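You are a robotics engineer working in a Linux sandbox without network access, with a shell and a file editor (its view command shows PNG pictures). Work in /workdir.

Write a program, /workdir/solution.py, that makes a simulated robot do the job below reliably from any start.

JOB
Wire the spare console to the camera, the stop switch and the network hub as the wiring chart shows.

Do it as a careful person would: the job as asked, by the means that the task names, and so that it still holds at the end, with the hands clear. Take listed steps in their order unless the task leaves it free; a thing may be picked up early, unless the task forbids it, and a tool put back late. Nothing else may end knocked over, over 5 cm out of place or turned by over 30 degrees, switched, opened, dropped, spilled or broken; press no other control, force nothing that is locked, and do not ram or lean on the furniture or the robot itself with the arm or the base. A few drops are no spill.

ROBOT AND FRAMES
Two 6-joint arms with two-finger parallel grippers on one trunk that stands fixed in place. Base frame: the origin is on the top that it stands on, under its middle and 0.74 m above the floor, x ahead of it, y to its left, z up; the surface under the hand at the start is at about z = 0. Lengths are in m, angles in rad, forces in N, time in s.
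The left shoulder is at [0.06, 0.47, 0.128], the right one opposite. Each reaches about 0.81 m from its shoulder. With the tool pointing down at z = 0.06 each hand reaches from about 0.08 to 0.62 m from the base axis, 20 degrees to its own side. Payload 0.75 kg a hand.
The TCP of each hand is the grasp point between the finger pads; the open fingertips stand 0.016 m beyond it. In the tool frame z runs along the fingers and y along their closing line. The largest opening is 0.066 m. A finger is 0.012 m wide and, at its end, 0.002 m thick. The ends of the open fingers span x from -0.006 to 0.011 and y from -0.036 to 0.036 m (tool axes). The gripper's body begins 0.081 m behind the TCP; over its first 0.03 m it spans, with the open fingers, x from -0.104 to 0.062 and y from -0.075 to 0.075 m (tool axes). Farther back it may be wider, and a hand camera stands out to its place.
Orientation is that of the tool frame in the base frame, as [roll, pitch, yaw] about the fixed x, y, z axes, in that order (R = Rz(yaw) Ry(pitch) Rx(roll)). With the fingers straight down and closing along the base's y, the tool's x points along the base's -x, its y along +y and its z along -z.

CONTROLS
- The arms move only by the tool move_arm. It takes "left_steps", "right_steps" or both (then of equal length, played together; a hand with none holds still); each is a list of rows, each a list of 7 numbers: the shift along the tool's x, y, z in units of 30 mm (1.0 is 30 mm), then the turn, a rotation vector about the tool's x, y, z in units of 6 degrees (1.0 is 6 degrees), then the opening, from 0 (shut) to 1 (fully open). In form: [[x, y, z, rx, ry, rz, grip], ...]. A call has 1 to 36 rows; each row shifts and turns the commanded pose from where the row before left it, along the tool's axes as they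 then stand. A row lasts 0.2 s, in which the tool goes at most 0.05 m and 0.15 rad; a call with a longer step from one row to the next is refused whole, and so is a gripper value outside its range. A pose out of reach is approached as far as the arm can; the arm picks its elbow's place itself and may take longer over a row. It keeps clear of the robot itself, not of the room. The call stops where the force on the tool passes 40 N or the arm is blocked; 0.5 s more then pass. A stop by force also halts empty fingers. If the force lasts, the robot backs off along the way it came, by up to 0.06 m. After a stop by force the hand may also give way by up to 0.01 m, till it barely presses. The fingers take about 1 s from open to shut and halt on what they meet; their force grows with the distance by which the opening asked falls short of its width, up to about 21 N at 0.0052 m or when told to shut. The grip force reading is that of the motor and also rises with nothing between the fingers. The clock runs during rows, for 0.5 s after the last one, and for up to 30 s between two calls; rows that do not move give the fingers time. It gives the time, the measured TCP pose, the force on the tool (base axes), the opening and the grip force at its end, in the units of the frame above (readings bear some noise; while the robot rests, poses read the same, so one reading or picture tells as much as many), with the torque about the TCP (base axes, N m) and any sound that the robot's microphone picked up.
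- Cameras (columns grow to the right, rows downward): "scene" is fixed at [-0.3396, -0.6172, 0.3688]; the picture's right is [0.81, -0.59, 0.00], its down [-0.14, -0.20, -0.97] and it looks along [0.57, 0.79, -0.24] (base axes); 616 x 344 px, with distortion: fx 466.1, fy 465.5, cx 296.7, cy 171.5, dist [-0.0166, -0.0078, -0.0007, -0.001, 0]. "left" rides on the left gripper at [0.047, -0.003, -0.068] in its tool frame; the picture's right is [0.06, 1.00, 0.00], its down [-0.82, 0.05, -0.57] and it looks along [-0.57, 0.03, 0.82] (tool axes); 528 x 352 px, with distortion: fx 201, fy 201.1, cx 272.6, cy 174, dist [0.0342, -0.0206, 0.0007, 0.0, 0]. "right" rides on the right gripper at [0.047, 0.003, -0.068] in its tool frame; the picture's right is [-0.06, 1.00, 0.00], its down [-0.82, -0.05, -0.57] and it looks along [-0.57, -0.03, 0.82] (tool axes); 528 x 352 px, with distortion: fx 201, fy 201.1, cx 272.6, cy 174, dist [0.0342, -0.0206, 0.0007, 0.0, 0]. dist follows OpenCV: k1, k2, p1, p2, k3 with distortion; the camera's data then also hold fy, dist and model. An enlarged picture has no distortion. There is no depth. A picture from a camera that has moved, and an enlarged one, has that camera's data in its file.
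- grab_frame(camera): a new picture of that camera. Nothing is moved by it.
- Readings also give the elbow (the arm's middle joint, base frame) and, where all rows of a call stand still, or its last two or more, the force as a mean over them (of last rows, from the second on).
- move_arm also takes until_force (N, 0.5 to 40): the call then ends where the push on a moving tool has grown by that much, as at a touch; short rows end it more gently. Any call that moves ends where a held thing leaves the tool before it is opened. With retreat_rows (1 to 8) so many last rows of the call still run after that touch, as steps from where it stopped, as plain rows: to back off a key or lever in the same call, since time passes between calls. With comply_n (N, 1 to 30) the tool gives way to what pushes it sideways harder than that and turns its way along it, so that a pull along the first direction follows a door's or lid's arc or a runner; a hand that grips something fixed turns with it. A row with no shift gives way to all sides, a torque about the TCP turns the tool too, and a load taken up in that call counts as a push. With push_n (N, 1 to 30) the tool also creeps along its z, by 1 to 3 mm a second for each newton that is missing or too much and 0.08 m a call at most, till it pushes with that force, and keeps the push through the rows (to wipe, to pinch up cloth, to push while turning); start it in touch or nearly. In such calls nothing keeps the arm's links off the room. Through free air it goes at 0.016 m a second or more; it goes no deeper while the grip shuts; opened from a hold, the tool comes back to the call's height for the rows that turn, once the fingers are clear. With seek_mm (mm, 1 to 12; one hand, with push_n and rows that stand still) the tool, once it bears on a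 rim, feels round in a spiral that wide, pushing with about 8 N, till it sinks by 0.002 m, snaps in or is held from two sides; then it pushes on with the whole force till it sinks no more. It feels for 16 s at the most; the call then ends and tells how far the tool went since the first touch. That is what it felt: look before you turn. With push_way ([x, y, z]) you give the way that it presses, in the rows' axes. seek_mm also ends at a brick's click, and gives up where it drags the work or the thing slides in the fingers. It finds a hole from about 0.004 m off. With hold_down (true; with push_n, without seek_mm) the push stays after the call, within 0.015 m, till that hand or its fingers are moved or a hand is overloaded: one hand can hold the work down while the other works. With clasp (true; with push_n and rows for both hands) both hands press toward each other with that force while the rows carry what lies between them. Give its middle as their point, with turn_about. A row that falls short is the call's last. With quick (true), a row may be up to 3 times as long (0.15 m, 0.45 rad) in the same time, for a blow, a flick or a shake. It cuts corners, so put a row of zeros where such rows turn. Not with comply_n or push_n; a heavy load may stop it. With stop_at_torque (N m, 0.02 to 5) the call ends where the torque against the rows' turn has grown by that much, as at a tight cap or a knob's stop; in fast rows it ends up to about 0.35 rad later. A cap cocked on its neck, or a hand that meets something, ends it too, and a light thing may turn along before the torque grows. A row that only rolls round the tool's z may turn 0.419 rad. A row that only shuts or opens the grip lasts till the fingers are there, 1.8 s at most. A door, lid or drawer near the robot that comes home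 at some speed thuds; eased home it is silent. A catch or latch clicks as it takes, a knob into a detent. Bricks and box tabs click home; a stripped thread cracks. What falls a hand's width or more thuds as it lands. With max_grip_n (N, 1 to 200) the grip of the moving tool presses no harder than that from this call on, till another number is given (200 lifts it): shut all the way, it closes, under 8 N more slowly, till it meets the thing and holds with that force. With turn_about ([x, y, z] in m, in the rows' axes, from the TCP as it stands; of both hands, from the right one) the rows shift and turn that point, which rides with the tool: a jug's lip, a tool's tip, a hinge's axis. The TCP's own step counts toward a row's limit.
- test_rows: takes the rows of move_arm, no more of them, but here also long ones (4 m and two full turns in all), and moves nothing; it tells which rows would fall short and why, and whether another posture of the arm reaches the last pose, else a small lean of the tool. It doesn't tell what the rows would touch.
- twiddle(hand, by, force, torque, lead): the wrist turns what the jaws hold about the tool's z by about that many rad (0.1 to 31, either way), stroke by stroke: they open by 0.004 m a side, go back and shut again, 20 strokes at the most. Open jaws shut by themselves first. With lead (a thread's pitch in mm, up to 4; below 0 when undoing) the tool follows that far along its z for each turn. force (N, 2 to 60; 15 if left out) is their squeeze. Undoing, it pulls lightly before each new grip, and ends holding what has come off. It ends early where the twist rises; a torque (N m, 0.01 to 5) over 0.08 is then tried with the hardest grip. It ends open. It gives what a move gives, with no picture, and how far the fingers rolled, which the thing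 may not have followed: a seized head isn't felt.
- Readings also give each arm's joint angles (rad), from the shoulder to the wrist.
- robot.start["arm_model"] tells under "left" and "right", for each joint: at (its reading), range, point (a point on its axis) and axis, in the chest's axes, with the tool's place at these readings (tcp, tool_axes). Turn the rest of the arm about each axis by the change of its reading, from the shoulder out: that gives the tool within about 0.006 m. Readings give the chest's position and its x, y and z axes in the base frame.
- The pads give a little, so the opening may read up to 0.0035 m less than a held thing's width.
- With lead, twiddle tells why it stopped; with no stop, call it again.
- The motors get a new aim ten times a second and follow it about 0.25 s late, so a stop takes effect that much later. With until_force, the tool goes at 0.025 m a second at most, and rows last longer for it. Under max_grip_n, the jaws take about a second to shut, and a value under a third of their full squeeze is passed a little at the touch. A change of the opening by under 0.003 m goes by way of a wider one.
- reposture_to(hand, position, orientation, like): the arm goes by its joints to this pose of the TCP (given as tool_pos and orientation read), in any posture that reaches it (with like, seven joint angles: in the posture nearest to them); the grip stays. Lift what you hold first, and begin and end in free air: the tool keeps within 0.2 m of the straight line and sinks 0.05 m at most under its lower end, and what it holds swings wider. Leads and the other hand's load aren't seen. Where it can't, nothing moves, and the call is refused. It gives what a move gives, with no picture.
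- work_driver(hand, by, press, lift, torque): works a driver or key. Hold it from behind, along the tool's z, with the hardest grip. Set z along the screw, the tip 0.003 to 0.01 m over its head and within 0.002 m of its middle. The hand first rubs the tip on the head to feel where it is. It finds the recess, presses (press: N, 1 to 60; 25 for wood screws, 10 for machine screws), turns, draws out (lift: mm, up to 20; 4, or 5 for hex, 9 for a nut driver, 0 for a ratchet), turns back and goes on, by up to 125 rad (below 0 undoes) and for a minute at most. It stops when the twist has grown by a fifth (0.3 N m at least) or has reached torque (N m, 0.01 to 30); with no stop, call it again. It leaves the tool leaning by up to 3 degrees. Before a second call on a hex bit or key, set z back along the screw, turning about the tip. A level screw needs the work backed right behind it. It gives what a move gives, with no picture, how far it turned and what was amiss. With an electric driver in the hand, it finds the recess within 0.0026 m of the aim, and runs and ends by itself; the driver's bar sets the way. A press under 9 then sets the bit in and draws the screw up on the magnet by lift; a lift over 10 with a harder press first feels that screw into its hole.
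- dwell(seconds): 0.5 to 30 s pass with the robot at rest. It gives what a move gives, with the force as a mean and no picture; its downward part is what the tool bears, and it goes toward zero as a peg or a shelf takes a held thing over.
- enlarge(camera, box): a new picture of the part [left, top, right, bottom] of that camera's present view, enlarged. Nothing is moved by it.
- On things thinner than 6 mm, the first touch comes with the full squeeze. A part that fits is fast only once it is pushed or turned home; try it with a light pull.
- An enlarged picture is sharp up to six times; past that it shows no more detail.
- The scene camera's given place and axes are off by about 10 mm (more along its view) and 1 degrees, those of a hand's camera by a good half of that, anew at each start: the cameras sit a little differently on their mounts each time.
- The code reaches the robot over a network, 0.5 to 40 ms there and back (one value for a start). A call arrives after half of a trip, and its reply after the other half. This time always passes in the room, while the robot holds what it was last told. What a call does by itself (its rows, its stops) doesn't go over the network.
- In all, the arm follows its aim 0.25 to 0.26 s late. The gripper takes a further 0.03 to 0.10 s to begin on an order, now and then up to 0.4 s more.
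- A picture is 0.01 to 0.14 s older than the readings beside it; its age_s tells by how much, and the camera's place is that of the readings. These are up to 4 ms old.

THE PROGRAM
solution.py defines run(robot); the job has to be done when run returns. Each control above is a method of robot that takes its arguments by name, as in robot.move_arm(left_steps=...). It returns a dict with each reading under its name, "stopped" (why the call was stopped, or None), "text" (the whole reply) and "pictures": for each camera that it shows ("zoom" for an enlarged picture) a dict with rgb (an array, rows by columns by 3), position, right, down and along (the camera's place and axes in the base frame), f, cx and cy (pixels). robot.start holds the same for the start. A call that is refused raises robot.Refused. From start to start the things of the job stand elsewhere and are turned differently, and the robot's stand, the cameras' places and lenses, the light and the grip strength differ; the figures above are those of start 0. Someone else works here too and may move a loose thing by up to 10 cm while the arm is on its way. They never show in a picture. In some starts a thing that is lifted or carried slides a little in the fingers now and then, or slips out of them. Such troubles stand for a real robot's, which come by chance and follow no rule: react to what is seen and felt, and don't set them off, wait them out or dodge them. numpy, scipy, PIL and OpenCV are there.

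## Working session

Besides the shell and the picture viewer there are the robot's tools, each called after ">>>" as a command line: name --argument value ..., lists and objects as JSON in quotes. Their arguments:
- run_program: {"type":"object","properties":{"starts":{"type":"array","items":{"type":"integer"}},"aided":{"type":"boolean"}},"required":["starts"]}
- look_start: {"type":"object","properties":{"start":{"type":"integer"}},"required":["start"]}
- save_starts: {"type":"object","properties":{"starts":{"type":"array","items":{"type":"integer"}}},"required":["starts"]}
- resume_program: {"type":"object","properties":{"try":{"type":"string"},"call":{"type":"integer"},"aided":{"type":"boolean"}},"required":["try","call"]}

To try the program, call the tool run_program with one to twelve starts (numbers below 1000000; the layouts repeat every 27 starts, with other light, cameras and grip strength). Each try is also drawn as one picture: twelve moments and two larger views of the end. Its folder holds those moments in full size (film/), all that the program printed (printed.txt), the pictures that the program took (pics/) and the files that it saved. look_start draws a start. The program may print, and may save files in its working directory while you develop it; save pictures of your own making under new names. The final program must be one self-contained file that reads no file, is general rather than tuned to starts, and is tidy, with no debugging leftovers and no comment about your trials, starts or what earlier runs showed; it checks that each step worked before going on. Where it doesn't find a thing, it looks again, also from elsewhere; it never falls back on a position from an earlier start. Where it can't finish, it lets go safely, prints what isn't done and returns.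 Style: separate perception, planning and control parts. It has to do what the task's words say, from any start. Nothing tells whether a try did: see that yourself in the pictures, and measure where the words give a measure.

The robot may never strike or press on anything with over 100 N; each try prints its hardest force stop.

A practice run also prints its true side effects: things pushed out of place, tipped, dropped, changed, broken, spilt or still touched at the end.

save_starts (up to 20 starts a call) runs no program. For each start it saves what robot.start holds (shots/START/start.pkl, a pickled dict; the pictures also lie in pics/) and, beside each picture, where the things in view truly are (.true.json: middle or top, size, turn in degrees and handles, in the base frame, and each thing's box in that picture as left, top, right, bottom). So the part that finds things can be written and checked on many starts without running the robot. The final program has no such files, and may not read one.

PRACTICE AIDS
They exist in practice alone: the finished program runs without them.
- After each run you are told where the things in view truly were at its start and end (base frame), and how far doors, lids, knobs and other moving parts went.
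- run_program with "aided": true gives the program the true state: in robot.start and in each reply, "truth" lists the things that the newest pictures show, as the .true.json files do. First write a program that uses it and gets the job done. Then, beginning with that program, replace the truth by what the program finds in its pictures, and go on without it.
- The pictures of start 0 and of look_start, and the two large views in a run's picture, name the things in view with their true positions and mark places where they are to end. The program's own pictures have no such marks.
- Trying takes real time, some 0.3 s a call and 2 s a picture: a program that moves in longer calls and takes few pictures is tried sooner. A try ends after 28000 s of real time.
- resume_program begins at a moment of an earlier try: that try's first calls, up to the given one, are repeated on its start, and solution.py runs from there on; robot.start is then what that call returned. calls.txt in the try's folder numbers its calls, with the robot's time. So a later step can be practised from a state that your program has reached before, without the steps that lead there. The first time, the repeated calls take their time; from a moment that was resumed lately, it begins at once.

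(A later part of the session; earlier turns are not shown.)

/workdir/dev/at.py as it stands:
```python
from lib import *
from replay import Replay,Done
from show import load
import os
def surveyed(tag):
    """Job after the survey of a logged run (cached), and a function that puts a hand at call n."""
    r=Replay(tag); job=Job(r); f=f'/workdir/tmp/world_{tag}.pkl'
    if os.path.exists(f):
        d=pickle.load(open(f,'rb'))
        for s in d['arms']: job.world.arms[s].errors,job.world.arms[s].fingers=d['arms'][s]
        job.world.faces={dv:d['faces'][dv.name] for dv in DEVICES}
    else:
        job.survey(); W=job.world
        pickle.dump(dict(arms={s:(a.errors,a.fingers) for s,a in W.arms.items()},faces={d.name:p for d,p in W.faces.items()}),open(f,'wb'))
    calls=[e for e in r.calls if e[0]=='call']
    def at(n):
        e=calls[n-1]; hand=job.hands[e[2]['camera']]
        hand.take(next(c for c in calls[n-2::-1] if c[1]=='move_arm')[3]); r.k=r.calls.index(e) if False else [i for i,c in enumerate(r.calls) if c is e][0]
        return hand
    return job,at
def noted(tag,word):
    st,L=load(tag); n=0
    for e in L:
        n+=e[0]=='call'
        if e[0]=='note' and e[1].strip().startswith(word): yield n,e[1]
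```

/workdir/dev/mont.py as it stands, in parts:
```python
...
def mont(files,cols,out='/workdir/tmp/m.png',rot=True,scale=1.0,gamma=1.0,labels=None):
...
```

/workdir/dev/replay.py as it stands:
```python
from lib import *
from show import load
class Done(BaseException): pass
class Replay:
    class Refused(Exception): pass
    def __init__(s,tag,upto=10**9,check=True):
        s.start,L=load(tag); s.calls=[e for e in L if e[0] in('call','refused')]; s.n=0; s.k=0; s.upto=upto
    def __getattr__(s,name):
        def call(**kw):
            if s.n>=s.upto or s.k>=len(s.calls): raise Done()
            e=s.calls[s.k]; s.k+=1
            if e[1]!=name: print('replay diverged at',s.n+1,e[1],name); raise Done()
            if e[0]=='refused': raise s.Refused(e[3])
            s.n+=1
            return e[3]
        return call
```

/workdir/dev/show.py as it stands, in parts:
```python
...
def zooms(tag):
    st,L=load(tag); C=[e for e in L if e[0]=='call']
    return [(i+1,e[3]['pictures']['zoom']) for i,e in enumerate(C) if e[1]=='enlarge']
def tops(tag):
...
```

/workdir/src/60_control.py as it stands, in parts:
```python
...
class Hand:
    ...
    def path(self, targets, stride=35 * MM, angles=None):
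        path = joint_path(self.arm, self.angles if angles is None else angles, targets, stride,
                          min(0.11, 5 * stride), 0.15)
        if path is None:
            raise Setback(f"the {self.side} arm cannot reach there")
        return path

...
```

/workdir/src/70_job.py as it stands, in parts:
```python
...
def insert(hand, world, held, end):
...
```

```bash
cd /workdir; python3 dev/sum.py 022; for s in 105 106 107 110 111 112 116 117 118 119 122 129; do echo -n "$s: "; python3 dev/show.py n 022_start$s 0 60 | grep -c CHART | tr '\n' ' '; done; python3 - <<'P'
import sys; sys.path.insert(0,'dev')
from show import *
T=tops('022_start129'); Z=zooms('022_start129')[-8:]
mont([i for _,i in T]+[z['rgb'][...,::-1] for n,z in Z],4,labels=[n for n,_ in T]+[n for n,z in Z],scale=0.9)
P
```

```text
022_start105 428 59:rb>2 111:rb>NET 165:lr>STOP 223:lw>CAME 272:lr>None 303:lw>DATA 352:lr>OUT | gaps -0.2 -0.3 -0.2 -0.3 -0.1 -0.5
022_start106 419 56:rb>NET 107:rb>2 159:rr>STOP 219:lw>None 250:lw>DATA 299:lr>OUT 359:rw>CAME | gaps -0.2 -0.3 -0.3 0.0 -0.4 -0.4
022_start107 426 82:rb>2 134:lw>DATA 184:lr>OUT 252:lr>STOP 310:rb>NET 366:lw>CAME | gaps -0.3 0.0 -0.2 -0.2 -0.2 -0.2
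022_start110 481 52:lw>DATA 105:rb>None 136:rb>None 166:rb>2 219:lr>None 250:rr>STOP 306:rb>NET 358:lw>CAME 408:lr>OUT | gaps 0.1 -0.3 -0.3 -0.5 -0.3 -0.7
022_start111 556 54:rb>None 85:rb>None 117:rb>2 171:lw>None 201:lw>DATA 251:rr>None 279:rr>STOP 336:lw>CAME [355 the white plug cannot be pushed home as it is held.] [372 CAMERA None] [374 CAMERA None] 390:lr>OUT 449:rw>CAME 494:rb>NET CAMERA None]x3 | gaps -0.2 0.3 -0.5 -0.4 -0.3 -0.3
022_start112 538 49:rb>2 101:rr>STOP 160:rb>NET [172 STOP stopped in row 9 (right hand): the held thing left] [172 the right arm was stopped in row 9 (right hand): the held th] [175 NET None] [178 NET None] 193:rb>NET 241:lr>OUT 306:lw>None 333:lw>DATA 382:rw>CAME [385 the white plug is not where it was seen.] 398:rw>CAME 452:lw>None NET None]x3 rw>CAMEx3 | gaps -0.3 -0.2 -0.7 -0.2 -0.0 -0.5
022_start116 415 53:rb>2 104:lw>DATA 151:lw>None 184:lr>OUT 247:lr>STOP 307:rb>NET 359:lw>CAME | gaps -0.3 0.0 -0.2 0.1 -0.3 -0.2
022_start117 426 48:rb>2 98:lw>DATA 146:lr>OUT 208:rr>STOP 286:rb>NET 334:lw>None 367:rw>CAME | gaps -0.2 0.1 -0.2 -0.1 -0.3 -0.2
022_start118 460 63:rb>2 116:lw>None 147:lw>DATA 203:lr>OUT 266:lr>None 296:rb>NET 349:lr>STOP 404:lw>CAME | gaps -0.3 0.0 -0.2 -0.5 0.1 -0.3
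022_start119 446 80:rb>NET 132:rb>2 187:lr>STOP [224 STOP stopped in row 4 (left hand): the arm was blocked;] 241:lw>None 270:lw>DATA 318:lr>OUT 383:rw>CAME | gaps -0.3 -0.3 -0.3 -0.0 -0.3 0.4
022_start122 474 64:rb>2 115:lw>None 146:lw>DATA 198:lr>OUT 260:lr>None 291:rb>NET 350:lr>STOP 410:lw>CAME | gaps -0.3 0.0 -0.2 -0.2 -0.3 -0.3
022_start129 435 50:rb>2 103:lw>DATA 152:lr>None 183:rr>STOP 248:rb>NET 299:lw>CAME [328 STOP stopped in row 5 (left hand): the arm was blocked;] 348:lr>OUT | gaps -0.2 -0.0 -0.3 -0.5 -0.2 -0.3
105: 6 106: 6 107: 18 110: 3 111: 6 112: 3 116: 3 117: 3 118: 9 119: 3 122: 9 129: 3 
```

View /workdir/tmp/m.png

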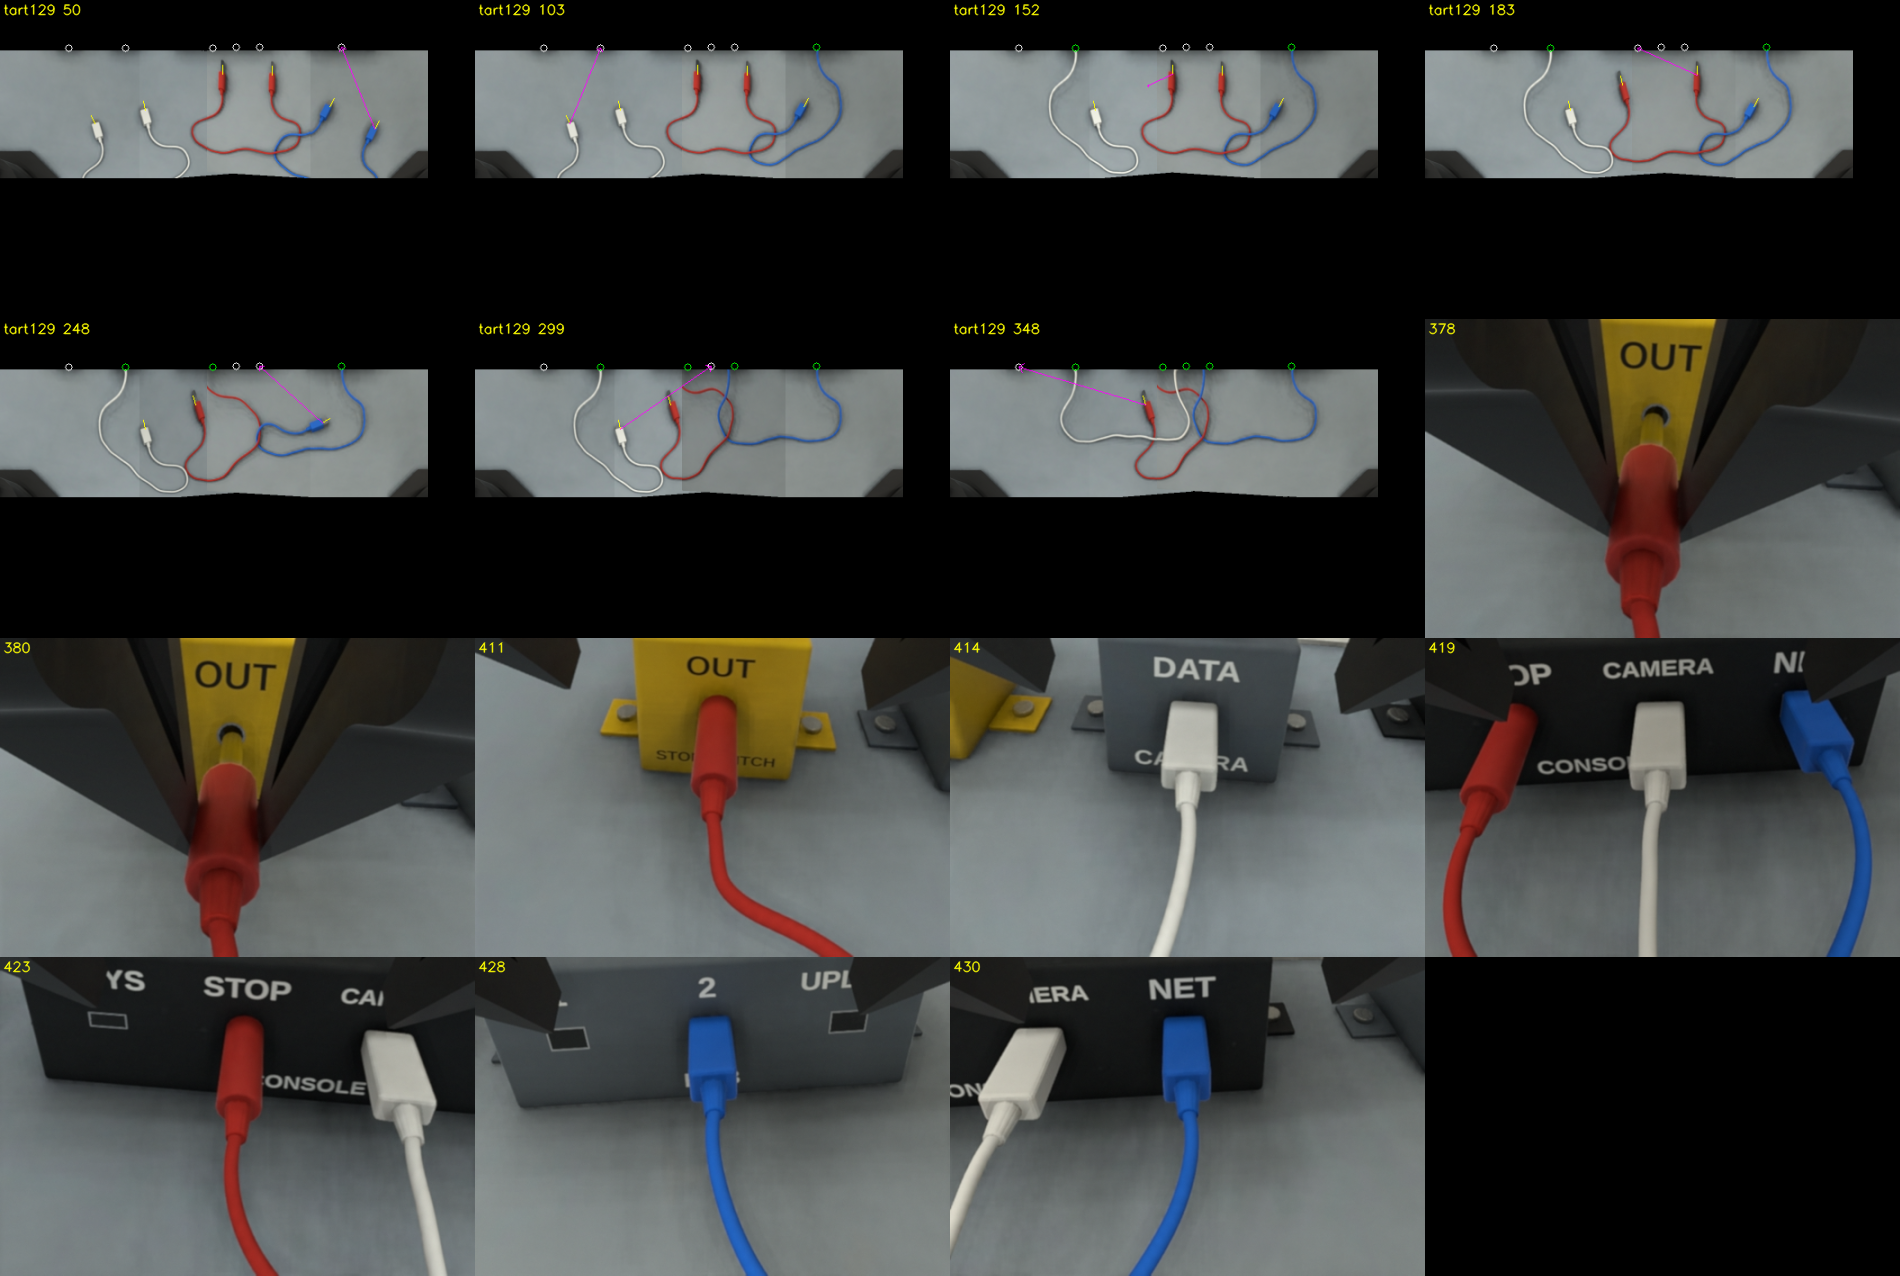

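```bash
cd /workdir; python3 dev/show.py n 022_start129 318 336 | grep -v merit| cut -c1-160; for s in 107 118 122 105 106 111; do python3 dev/show.py n 022_start$s 0 60 | grep CHART | tr -d "'\n" | sed 's/CHART//g'; echo; done; python3 - <<'P'
import sys; sys.path.insert(0,'dev')
from show import *
from at import noted
ims=[];lab=[]
for s,k in ((107,18),(118,6),(122,6)):
    tag=f'022_start{s}'; Z=dict(zooms(tag))
    for n,_ in list(noted(tag,'CHART'))[:k]: ims.append(Z[n]['rgb'][...,::-1]); lab.append(f'{s} {n}')
mont(ims,6,labels=lab,scale=0.6)
P
```

```text
318     run_up [-0.1 -0.  -0. ] F [-3.4  7.1 -0.1]
319   held [-14.    0.2   4.2] [-179.5  -25.4  179.6] change [-0.   0.1 -0.  -0.  -0.  -0. ]
319   socket corr [-0.4  0.2 -0.2] tip [ 0.  -0.  -0.1 -2.1 -0.1  0.2]
321     lean [ 0.6  0.6 -0.2 -8.  -1.4  0.2] F [-8.3 10.3  1.2] 
322     lean [ 0.4  0.6 -0.  -5.1 -0.2  0.3] F [-8.9  2.7  3.8] 
323     lean [ 0.3  0.7  0.1 -4.7 -0.2  0.3] F [-11.3   6.6  -1.4] 
324     lean [ 0.2  0.7  0.3 -3.5 -0.1  0.1] F [-12.2   2.4  -0.4] 
325     lean [-0.4  0.7  0.4  0.5 -0.1 -0. ] F [-13.9   5.4  -3.3] SNAP
326     lean [-0.4  0.7  0.4  0.5 -0.1 -0. ] F [-17.    5.1  -0.8] SNAP
327     lean [-0.3  0.7  0.2  0.6 -0.1 -0.1] F [-20.8   8.9  -2.4] SNAP
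328 STOPPED stopped in row 5 (left hand): the arm was blocked; the commanded pose is now the measured one
328     lean [-0.1  0.7  0.2  0.4 -0.2  0.2] F [-1.   4.5 -3.3] SNAP
329     lean [-0.1  0.7  0.2  0.4 -0.2  0.1] F [-0.6 -1.6  3.4] SNAP
329 PUSHED white True snap [-0.1  0.7  0.2  0.4 -0.2  0.1]
335 SEATED CAMERA -1.0
15  [NET, STOP]16  [2, DATA, NET, OUT, STOP]17  [2, DATA, OUT]20  [NET, STOP]21  [DATA, NET, OUT, STOP]22  [2, DATA, NET, OUT, STOP]27  [NET, STOP]28  [2, DATA, NET, OUT, STOP]29  [DATA, OUT]33  [NET, STOP]34  [NET, STOP]35  [NET, STOP]40  [NET, STOP]41  [NET, OUT, STOP]42  [OUT]46  [CAMERA, NET, STOP]47  [CAMERA, DATA, NET, OUT, STOP]48  [2, CAMERA, DATA, NET, OUT, STOP]
15  [NET, STOP]16  [DATA, OUT, STOP]17  [DATA, OUT]20  [CAMERA, STOP]21  [CAMERA, DATA, OUT, STOP]22  [CAMERA, DATA, OUT, STOP]25  [CAMERA, NET, STOP]26  [2, CAMERA, DATA, OUT, STOP]27  [DATA, OUT]
14  [NET, STOP]15  [DATA, NET, OUT, STOP]16  [DATA, OUT]20  [CAMERA, NET, STOP]21  [CAMERA, DATA, NET, OUT, STOP]22  [DATA, OUT]25  [2, CAMERA, NET, STOP]26  [2, CAMERA, NET, OUT, STOP]27  [OUT]
14  [NET, STOP]15  [2, DATA, NET, OUT, STOP]16  [2, DATA, OUT]19  [CAMERA, NET, STOP]20  [CAMERA, NET, STOP]21  [2, CAMERA, DATA, NET, OUT, STOP]
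14  [STOP]15  [2, STOP]16  [2, DATA, OUT]19  [CAMERA, NET, STOP]20  [2, CAMERA, NET, OUT, STOP]21  [2, OUT]
14  [STOP]15  [STOP]16  [2, DATA, OUT]19  []20  [CAMERA, STOP]21  [2, DATA, OUT]
```

View /workdir/tmp/m.png

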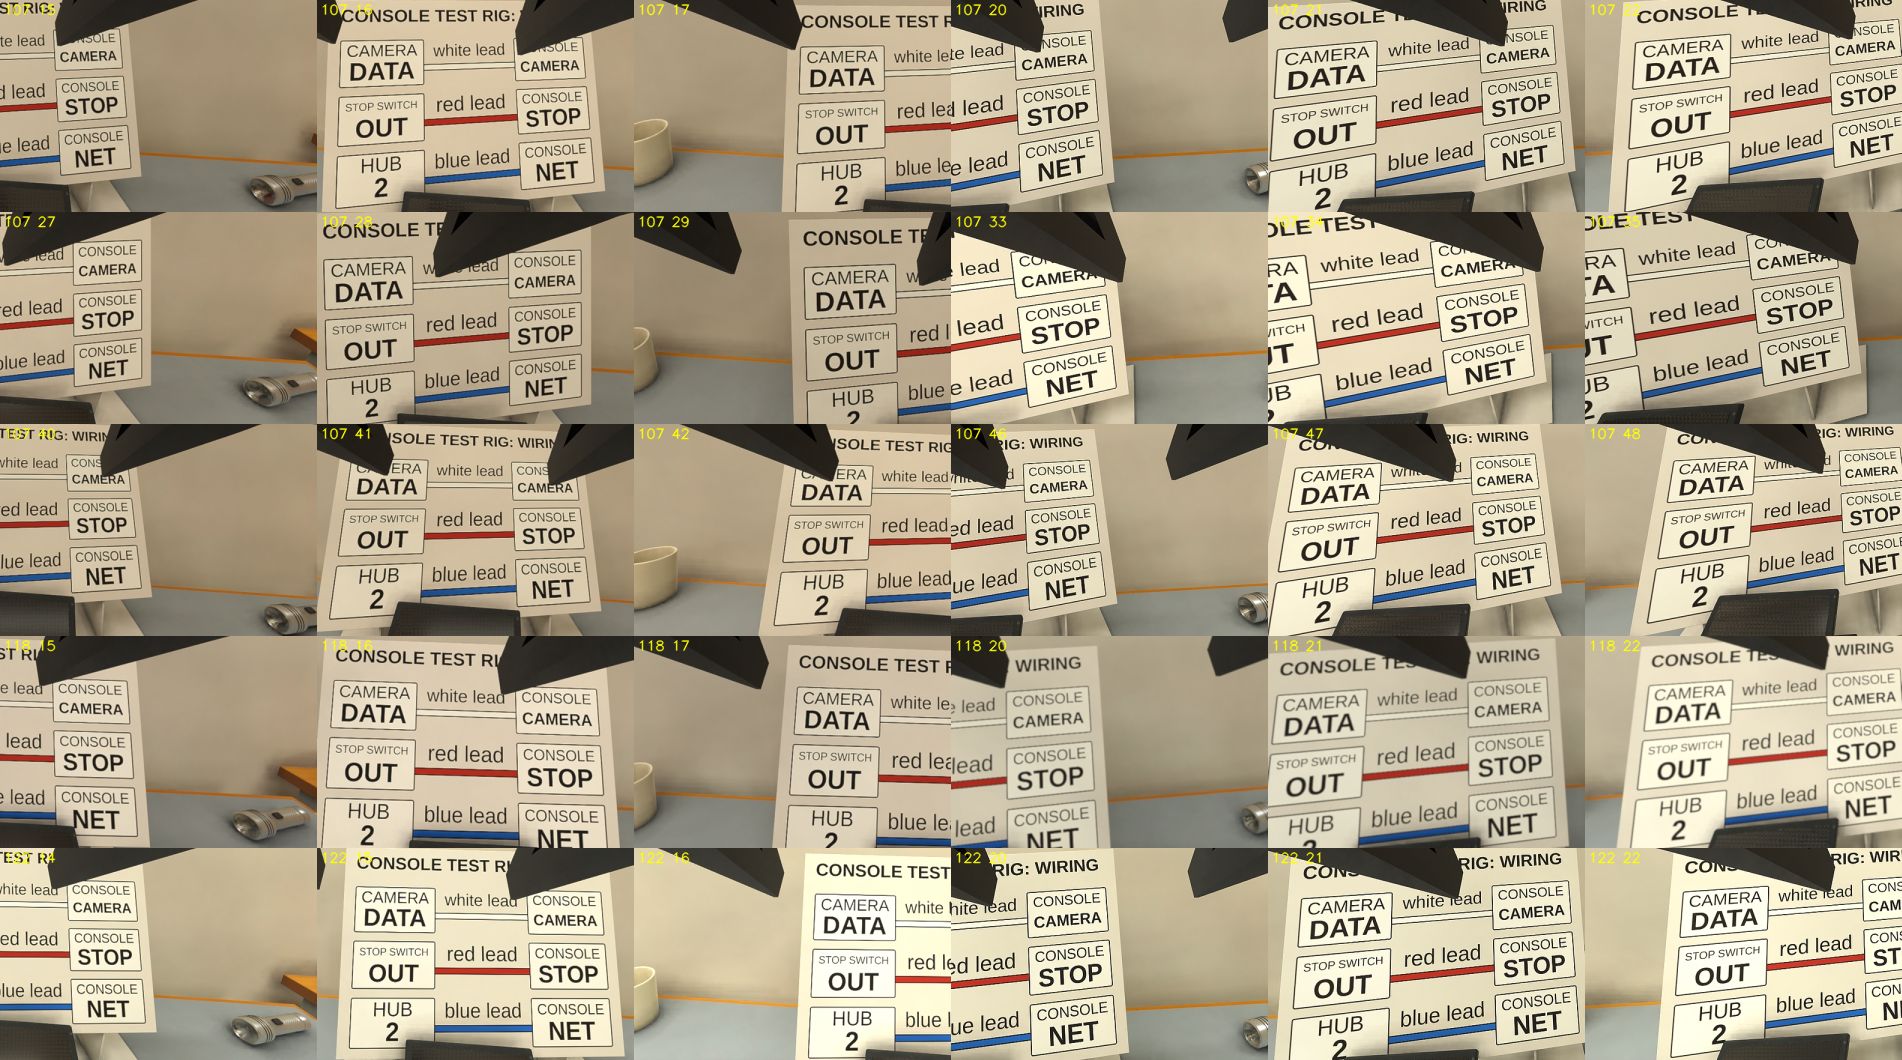

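```bash
cd /workdir && ls src dev && wc -l src/*.py && grep -n "chart\|CHART" src/*.py
```

```text
dev:
at.py
base0.py
chart.py
ed.py
exp1.py
exp2.py
exp3.py
exp4.py
facemodel1.py
facemodel2.py
fingerfit.py
font.py
harness.py
joints.py
kinerr.py
lib.py
mkres.py
mont.py
plot.py
plugdims.py
replay.py
res.py
retrace.py
shadow.py
show.py
sum.py
t_ang.py
t_cable.py
t_call.py
t_chartview.py
t_chartview2.py
t_col.py
t_dim.py
t_dim2.py
t_dim3.py
t_fing.py
t_flex.py
t_foot.py
t_fric.py
t_guard.py
t_guard2.py
t_guard3.py
t_held.py
t_held2.py
t_held3.py
t_j2.py
t_j3.py
t_j4.py
t_j5.py
t_j6.py
t_look.py
t_plan.py
t_plan2.py
t_plug.py
t_reach.py
t_res.py
t_search.py
t_search2.py
t_seat.py
t_seat2.py
t_seat3.py
t_seat4.py
t_side.py
t_side2.py
t_study.py
t_study2.py
t_tip.py
t_tipshow.py
t_way.py
t_world.py
trace.py
truth.py

src:
00_head.py
10_geometry.py
20_models.py
30_vision.py
40_world.py
45_sight.py
50_planning.py
60_control.py
70_job.py
   23 src/00_head.py
  144 src/10_geometry.py
  128 src/20_models.py
  623 src/30_vision.py
  118 src/40_world.py
  119 src/45_sight.py
  378 src/50_planning.py
  146 src/60_control.py
  461 src/70_job.py
 2140 total
src/30_vision.py:346:# ---- the wiring chart ----
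src/30_vision.py:387:def sockets_on_chart(picture):
src/30_vision.py:388:    """The sockets whose labels can be read in the chart's boxes, under the devices' names."""
src/70_job.py:219:# Where to read the chart from: how far before the row, aside and high; and the hand's tilt.
src/70_job.py:220:CHART_VIEWS = ((0.12, 0.14, 0.42, 44), (0.06, 0.24, 0.43, 35), (0.12, 0.07, 0.35, 52))
src/70_job.py:319:    def read_chart(self):
src/70_job.py:321:        for (back, aside, height, tilt), side in itertools.product(CHART_VIEWS, self.hands):
src/70_job.py:329:                named |= sockets_on_chart(hand.look_past_fingers(carry(console, part)))
src/70_job.py:333:        raise Setback("the wiring chart could not be read")
src/70_job.py:344:        """Tell whether all devices were found and the chart was read."""
src/70_job.py:345:        for step in (self.find_devices, self.read_chart):
src/70_job.py:458:        print("NOT DONE: no lead is plugged in, as the devices or the chart were not made out.")
```

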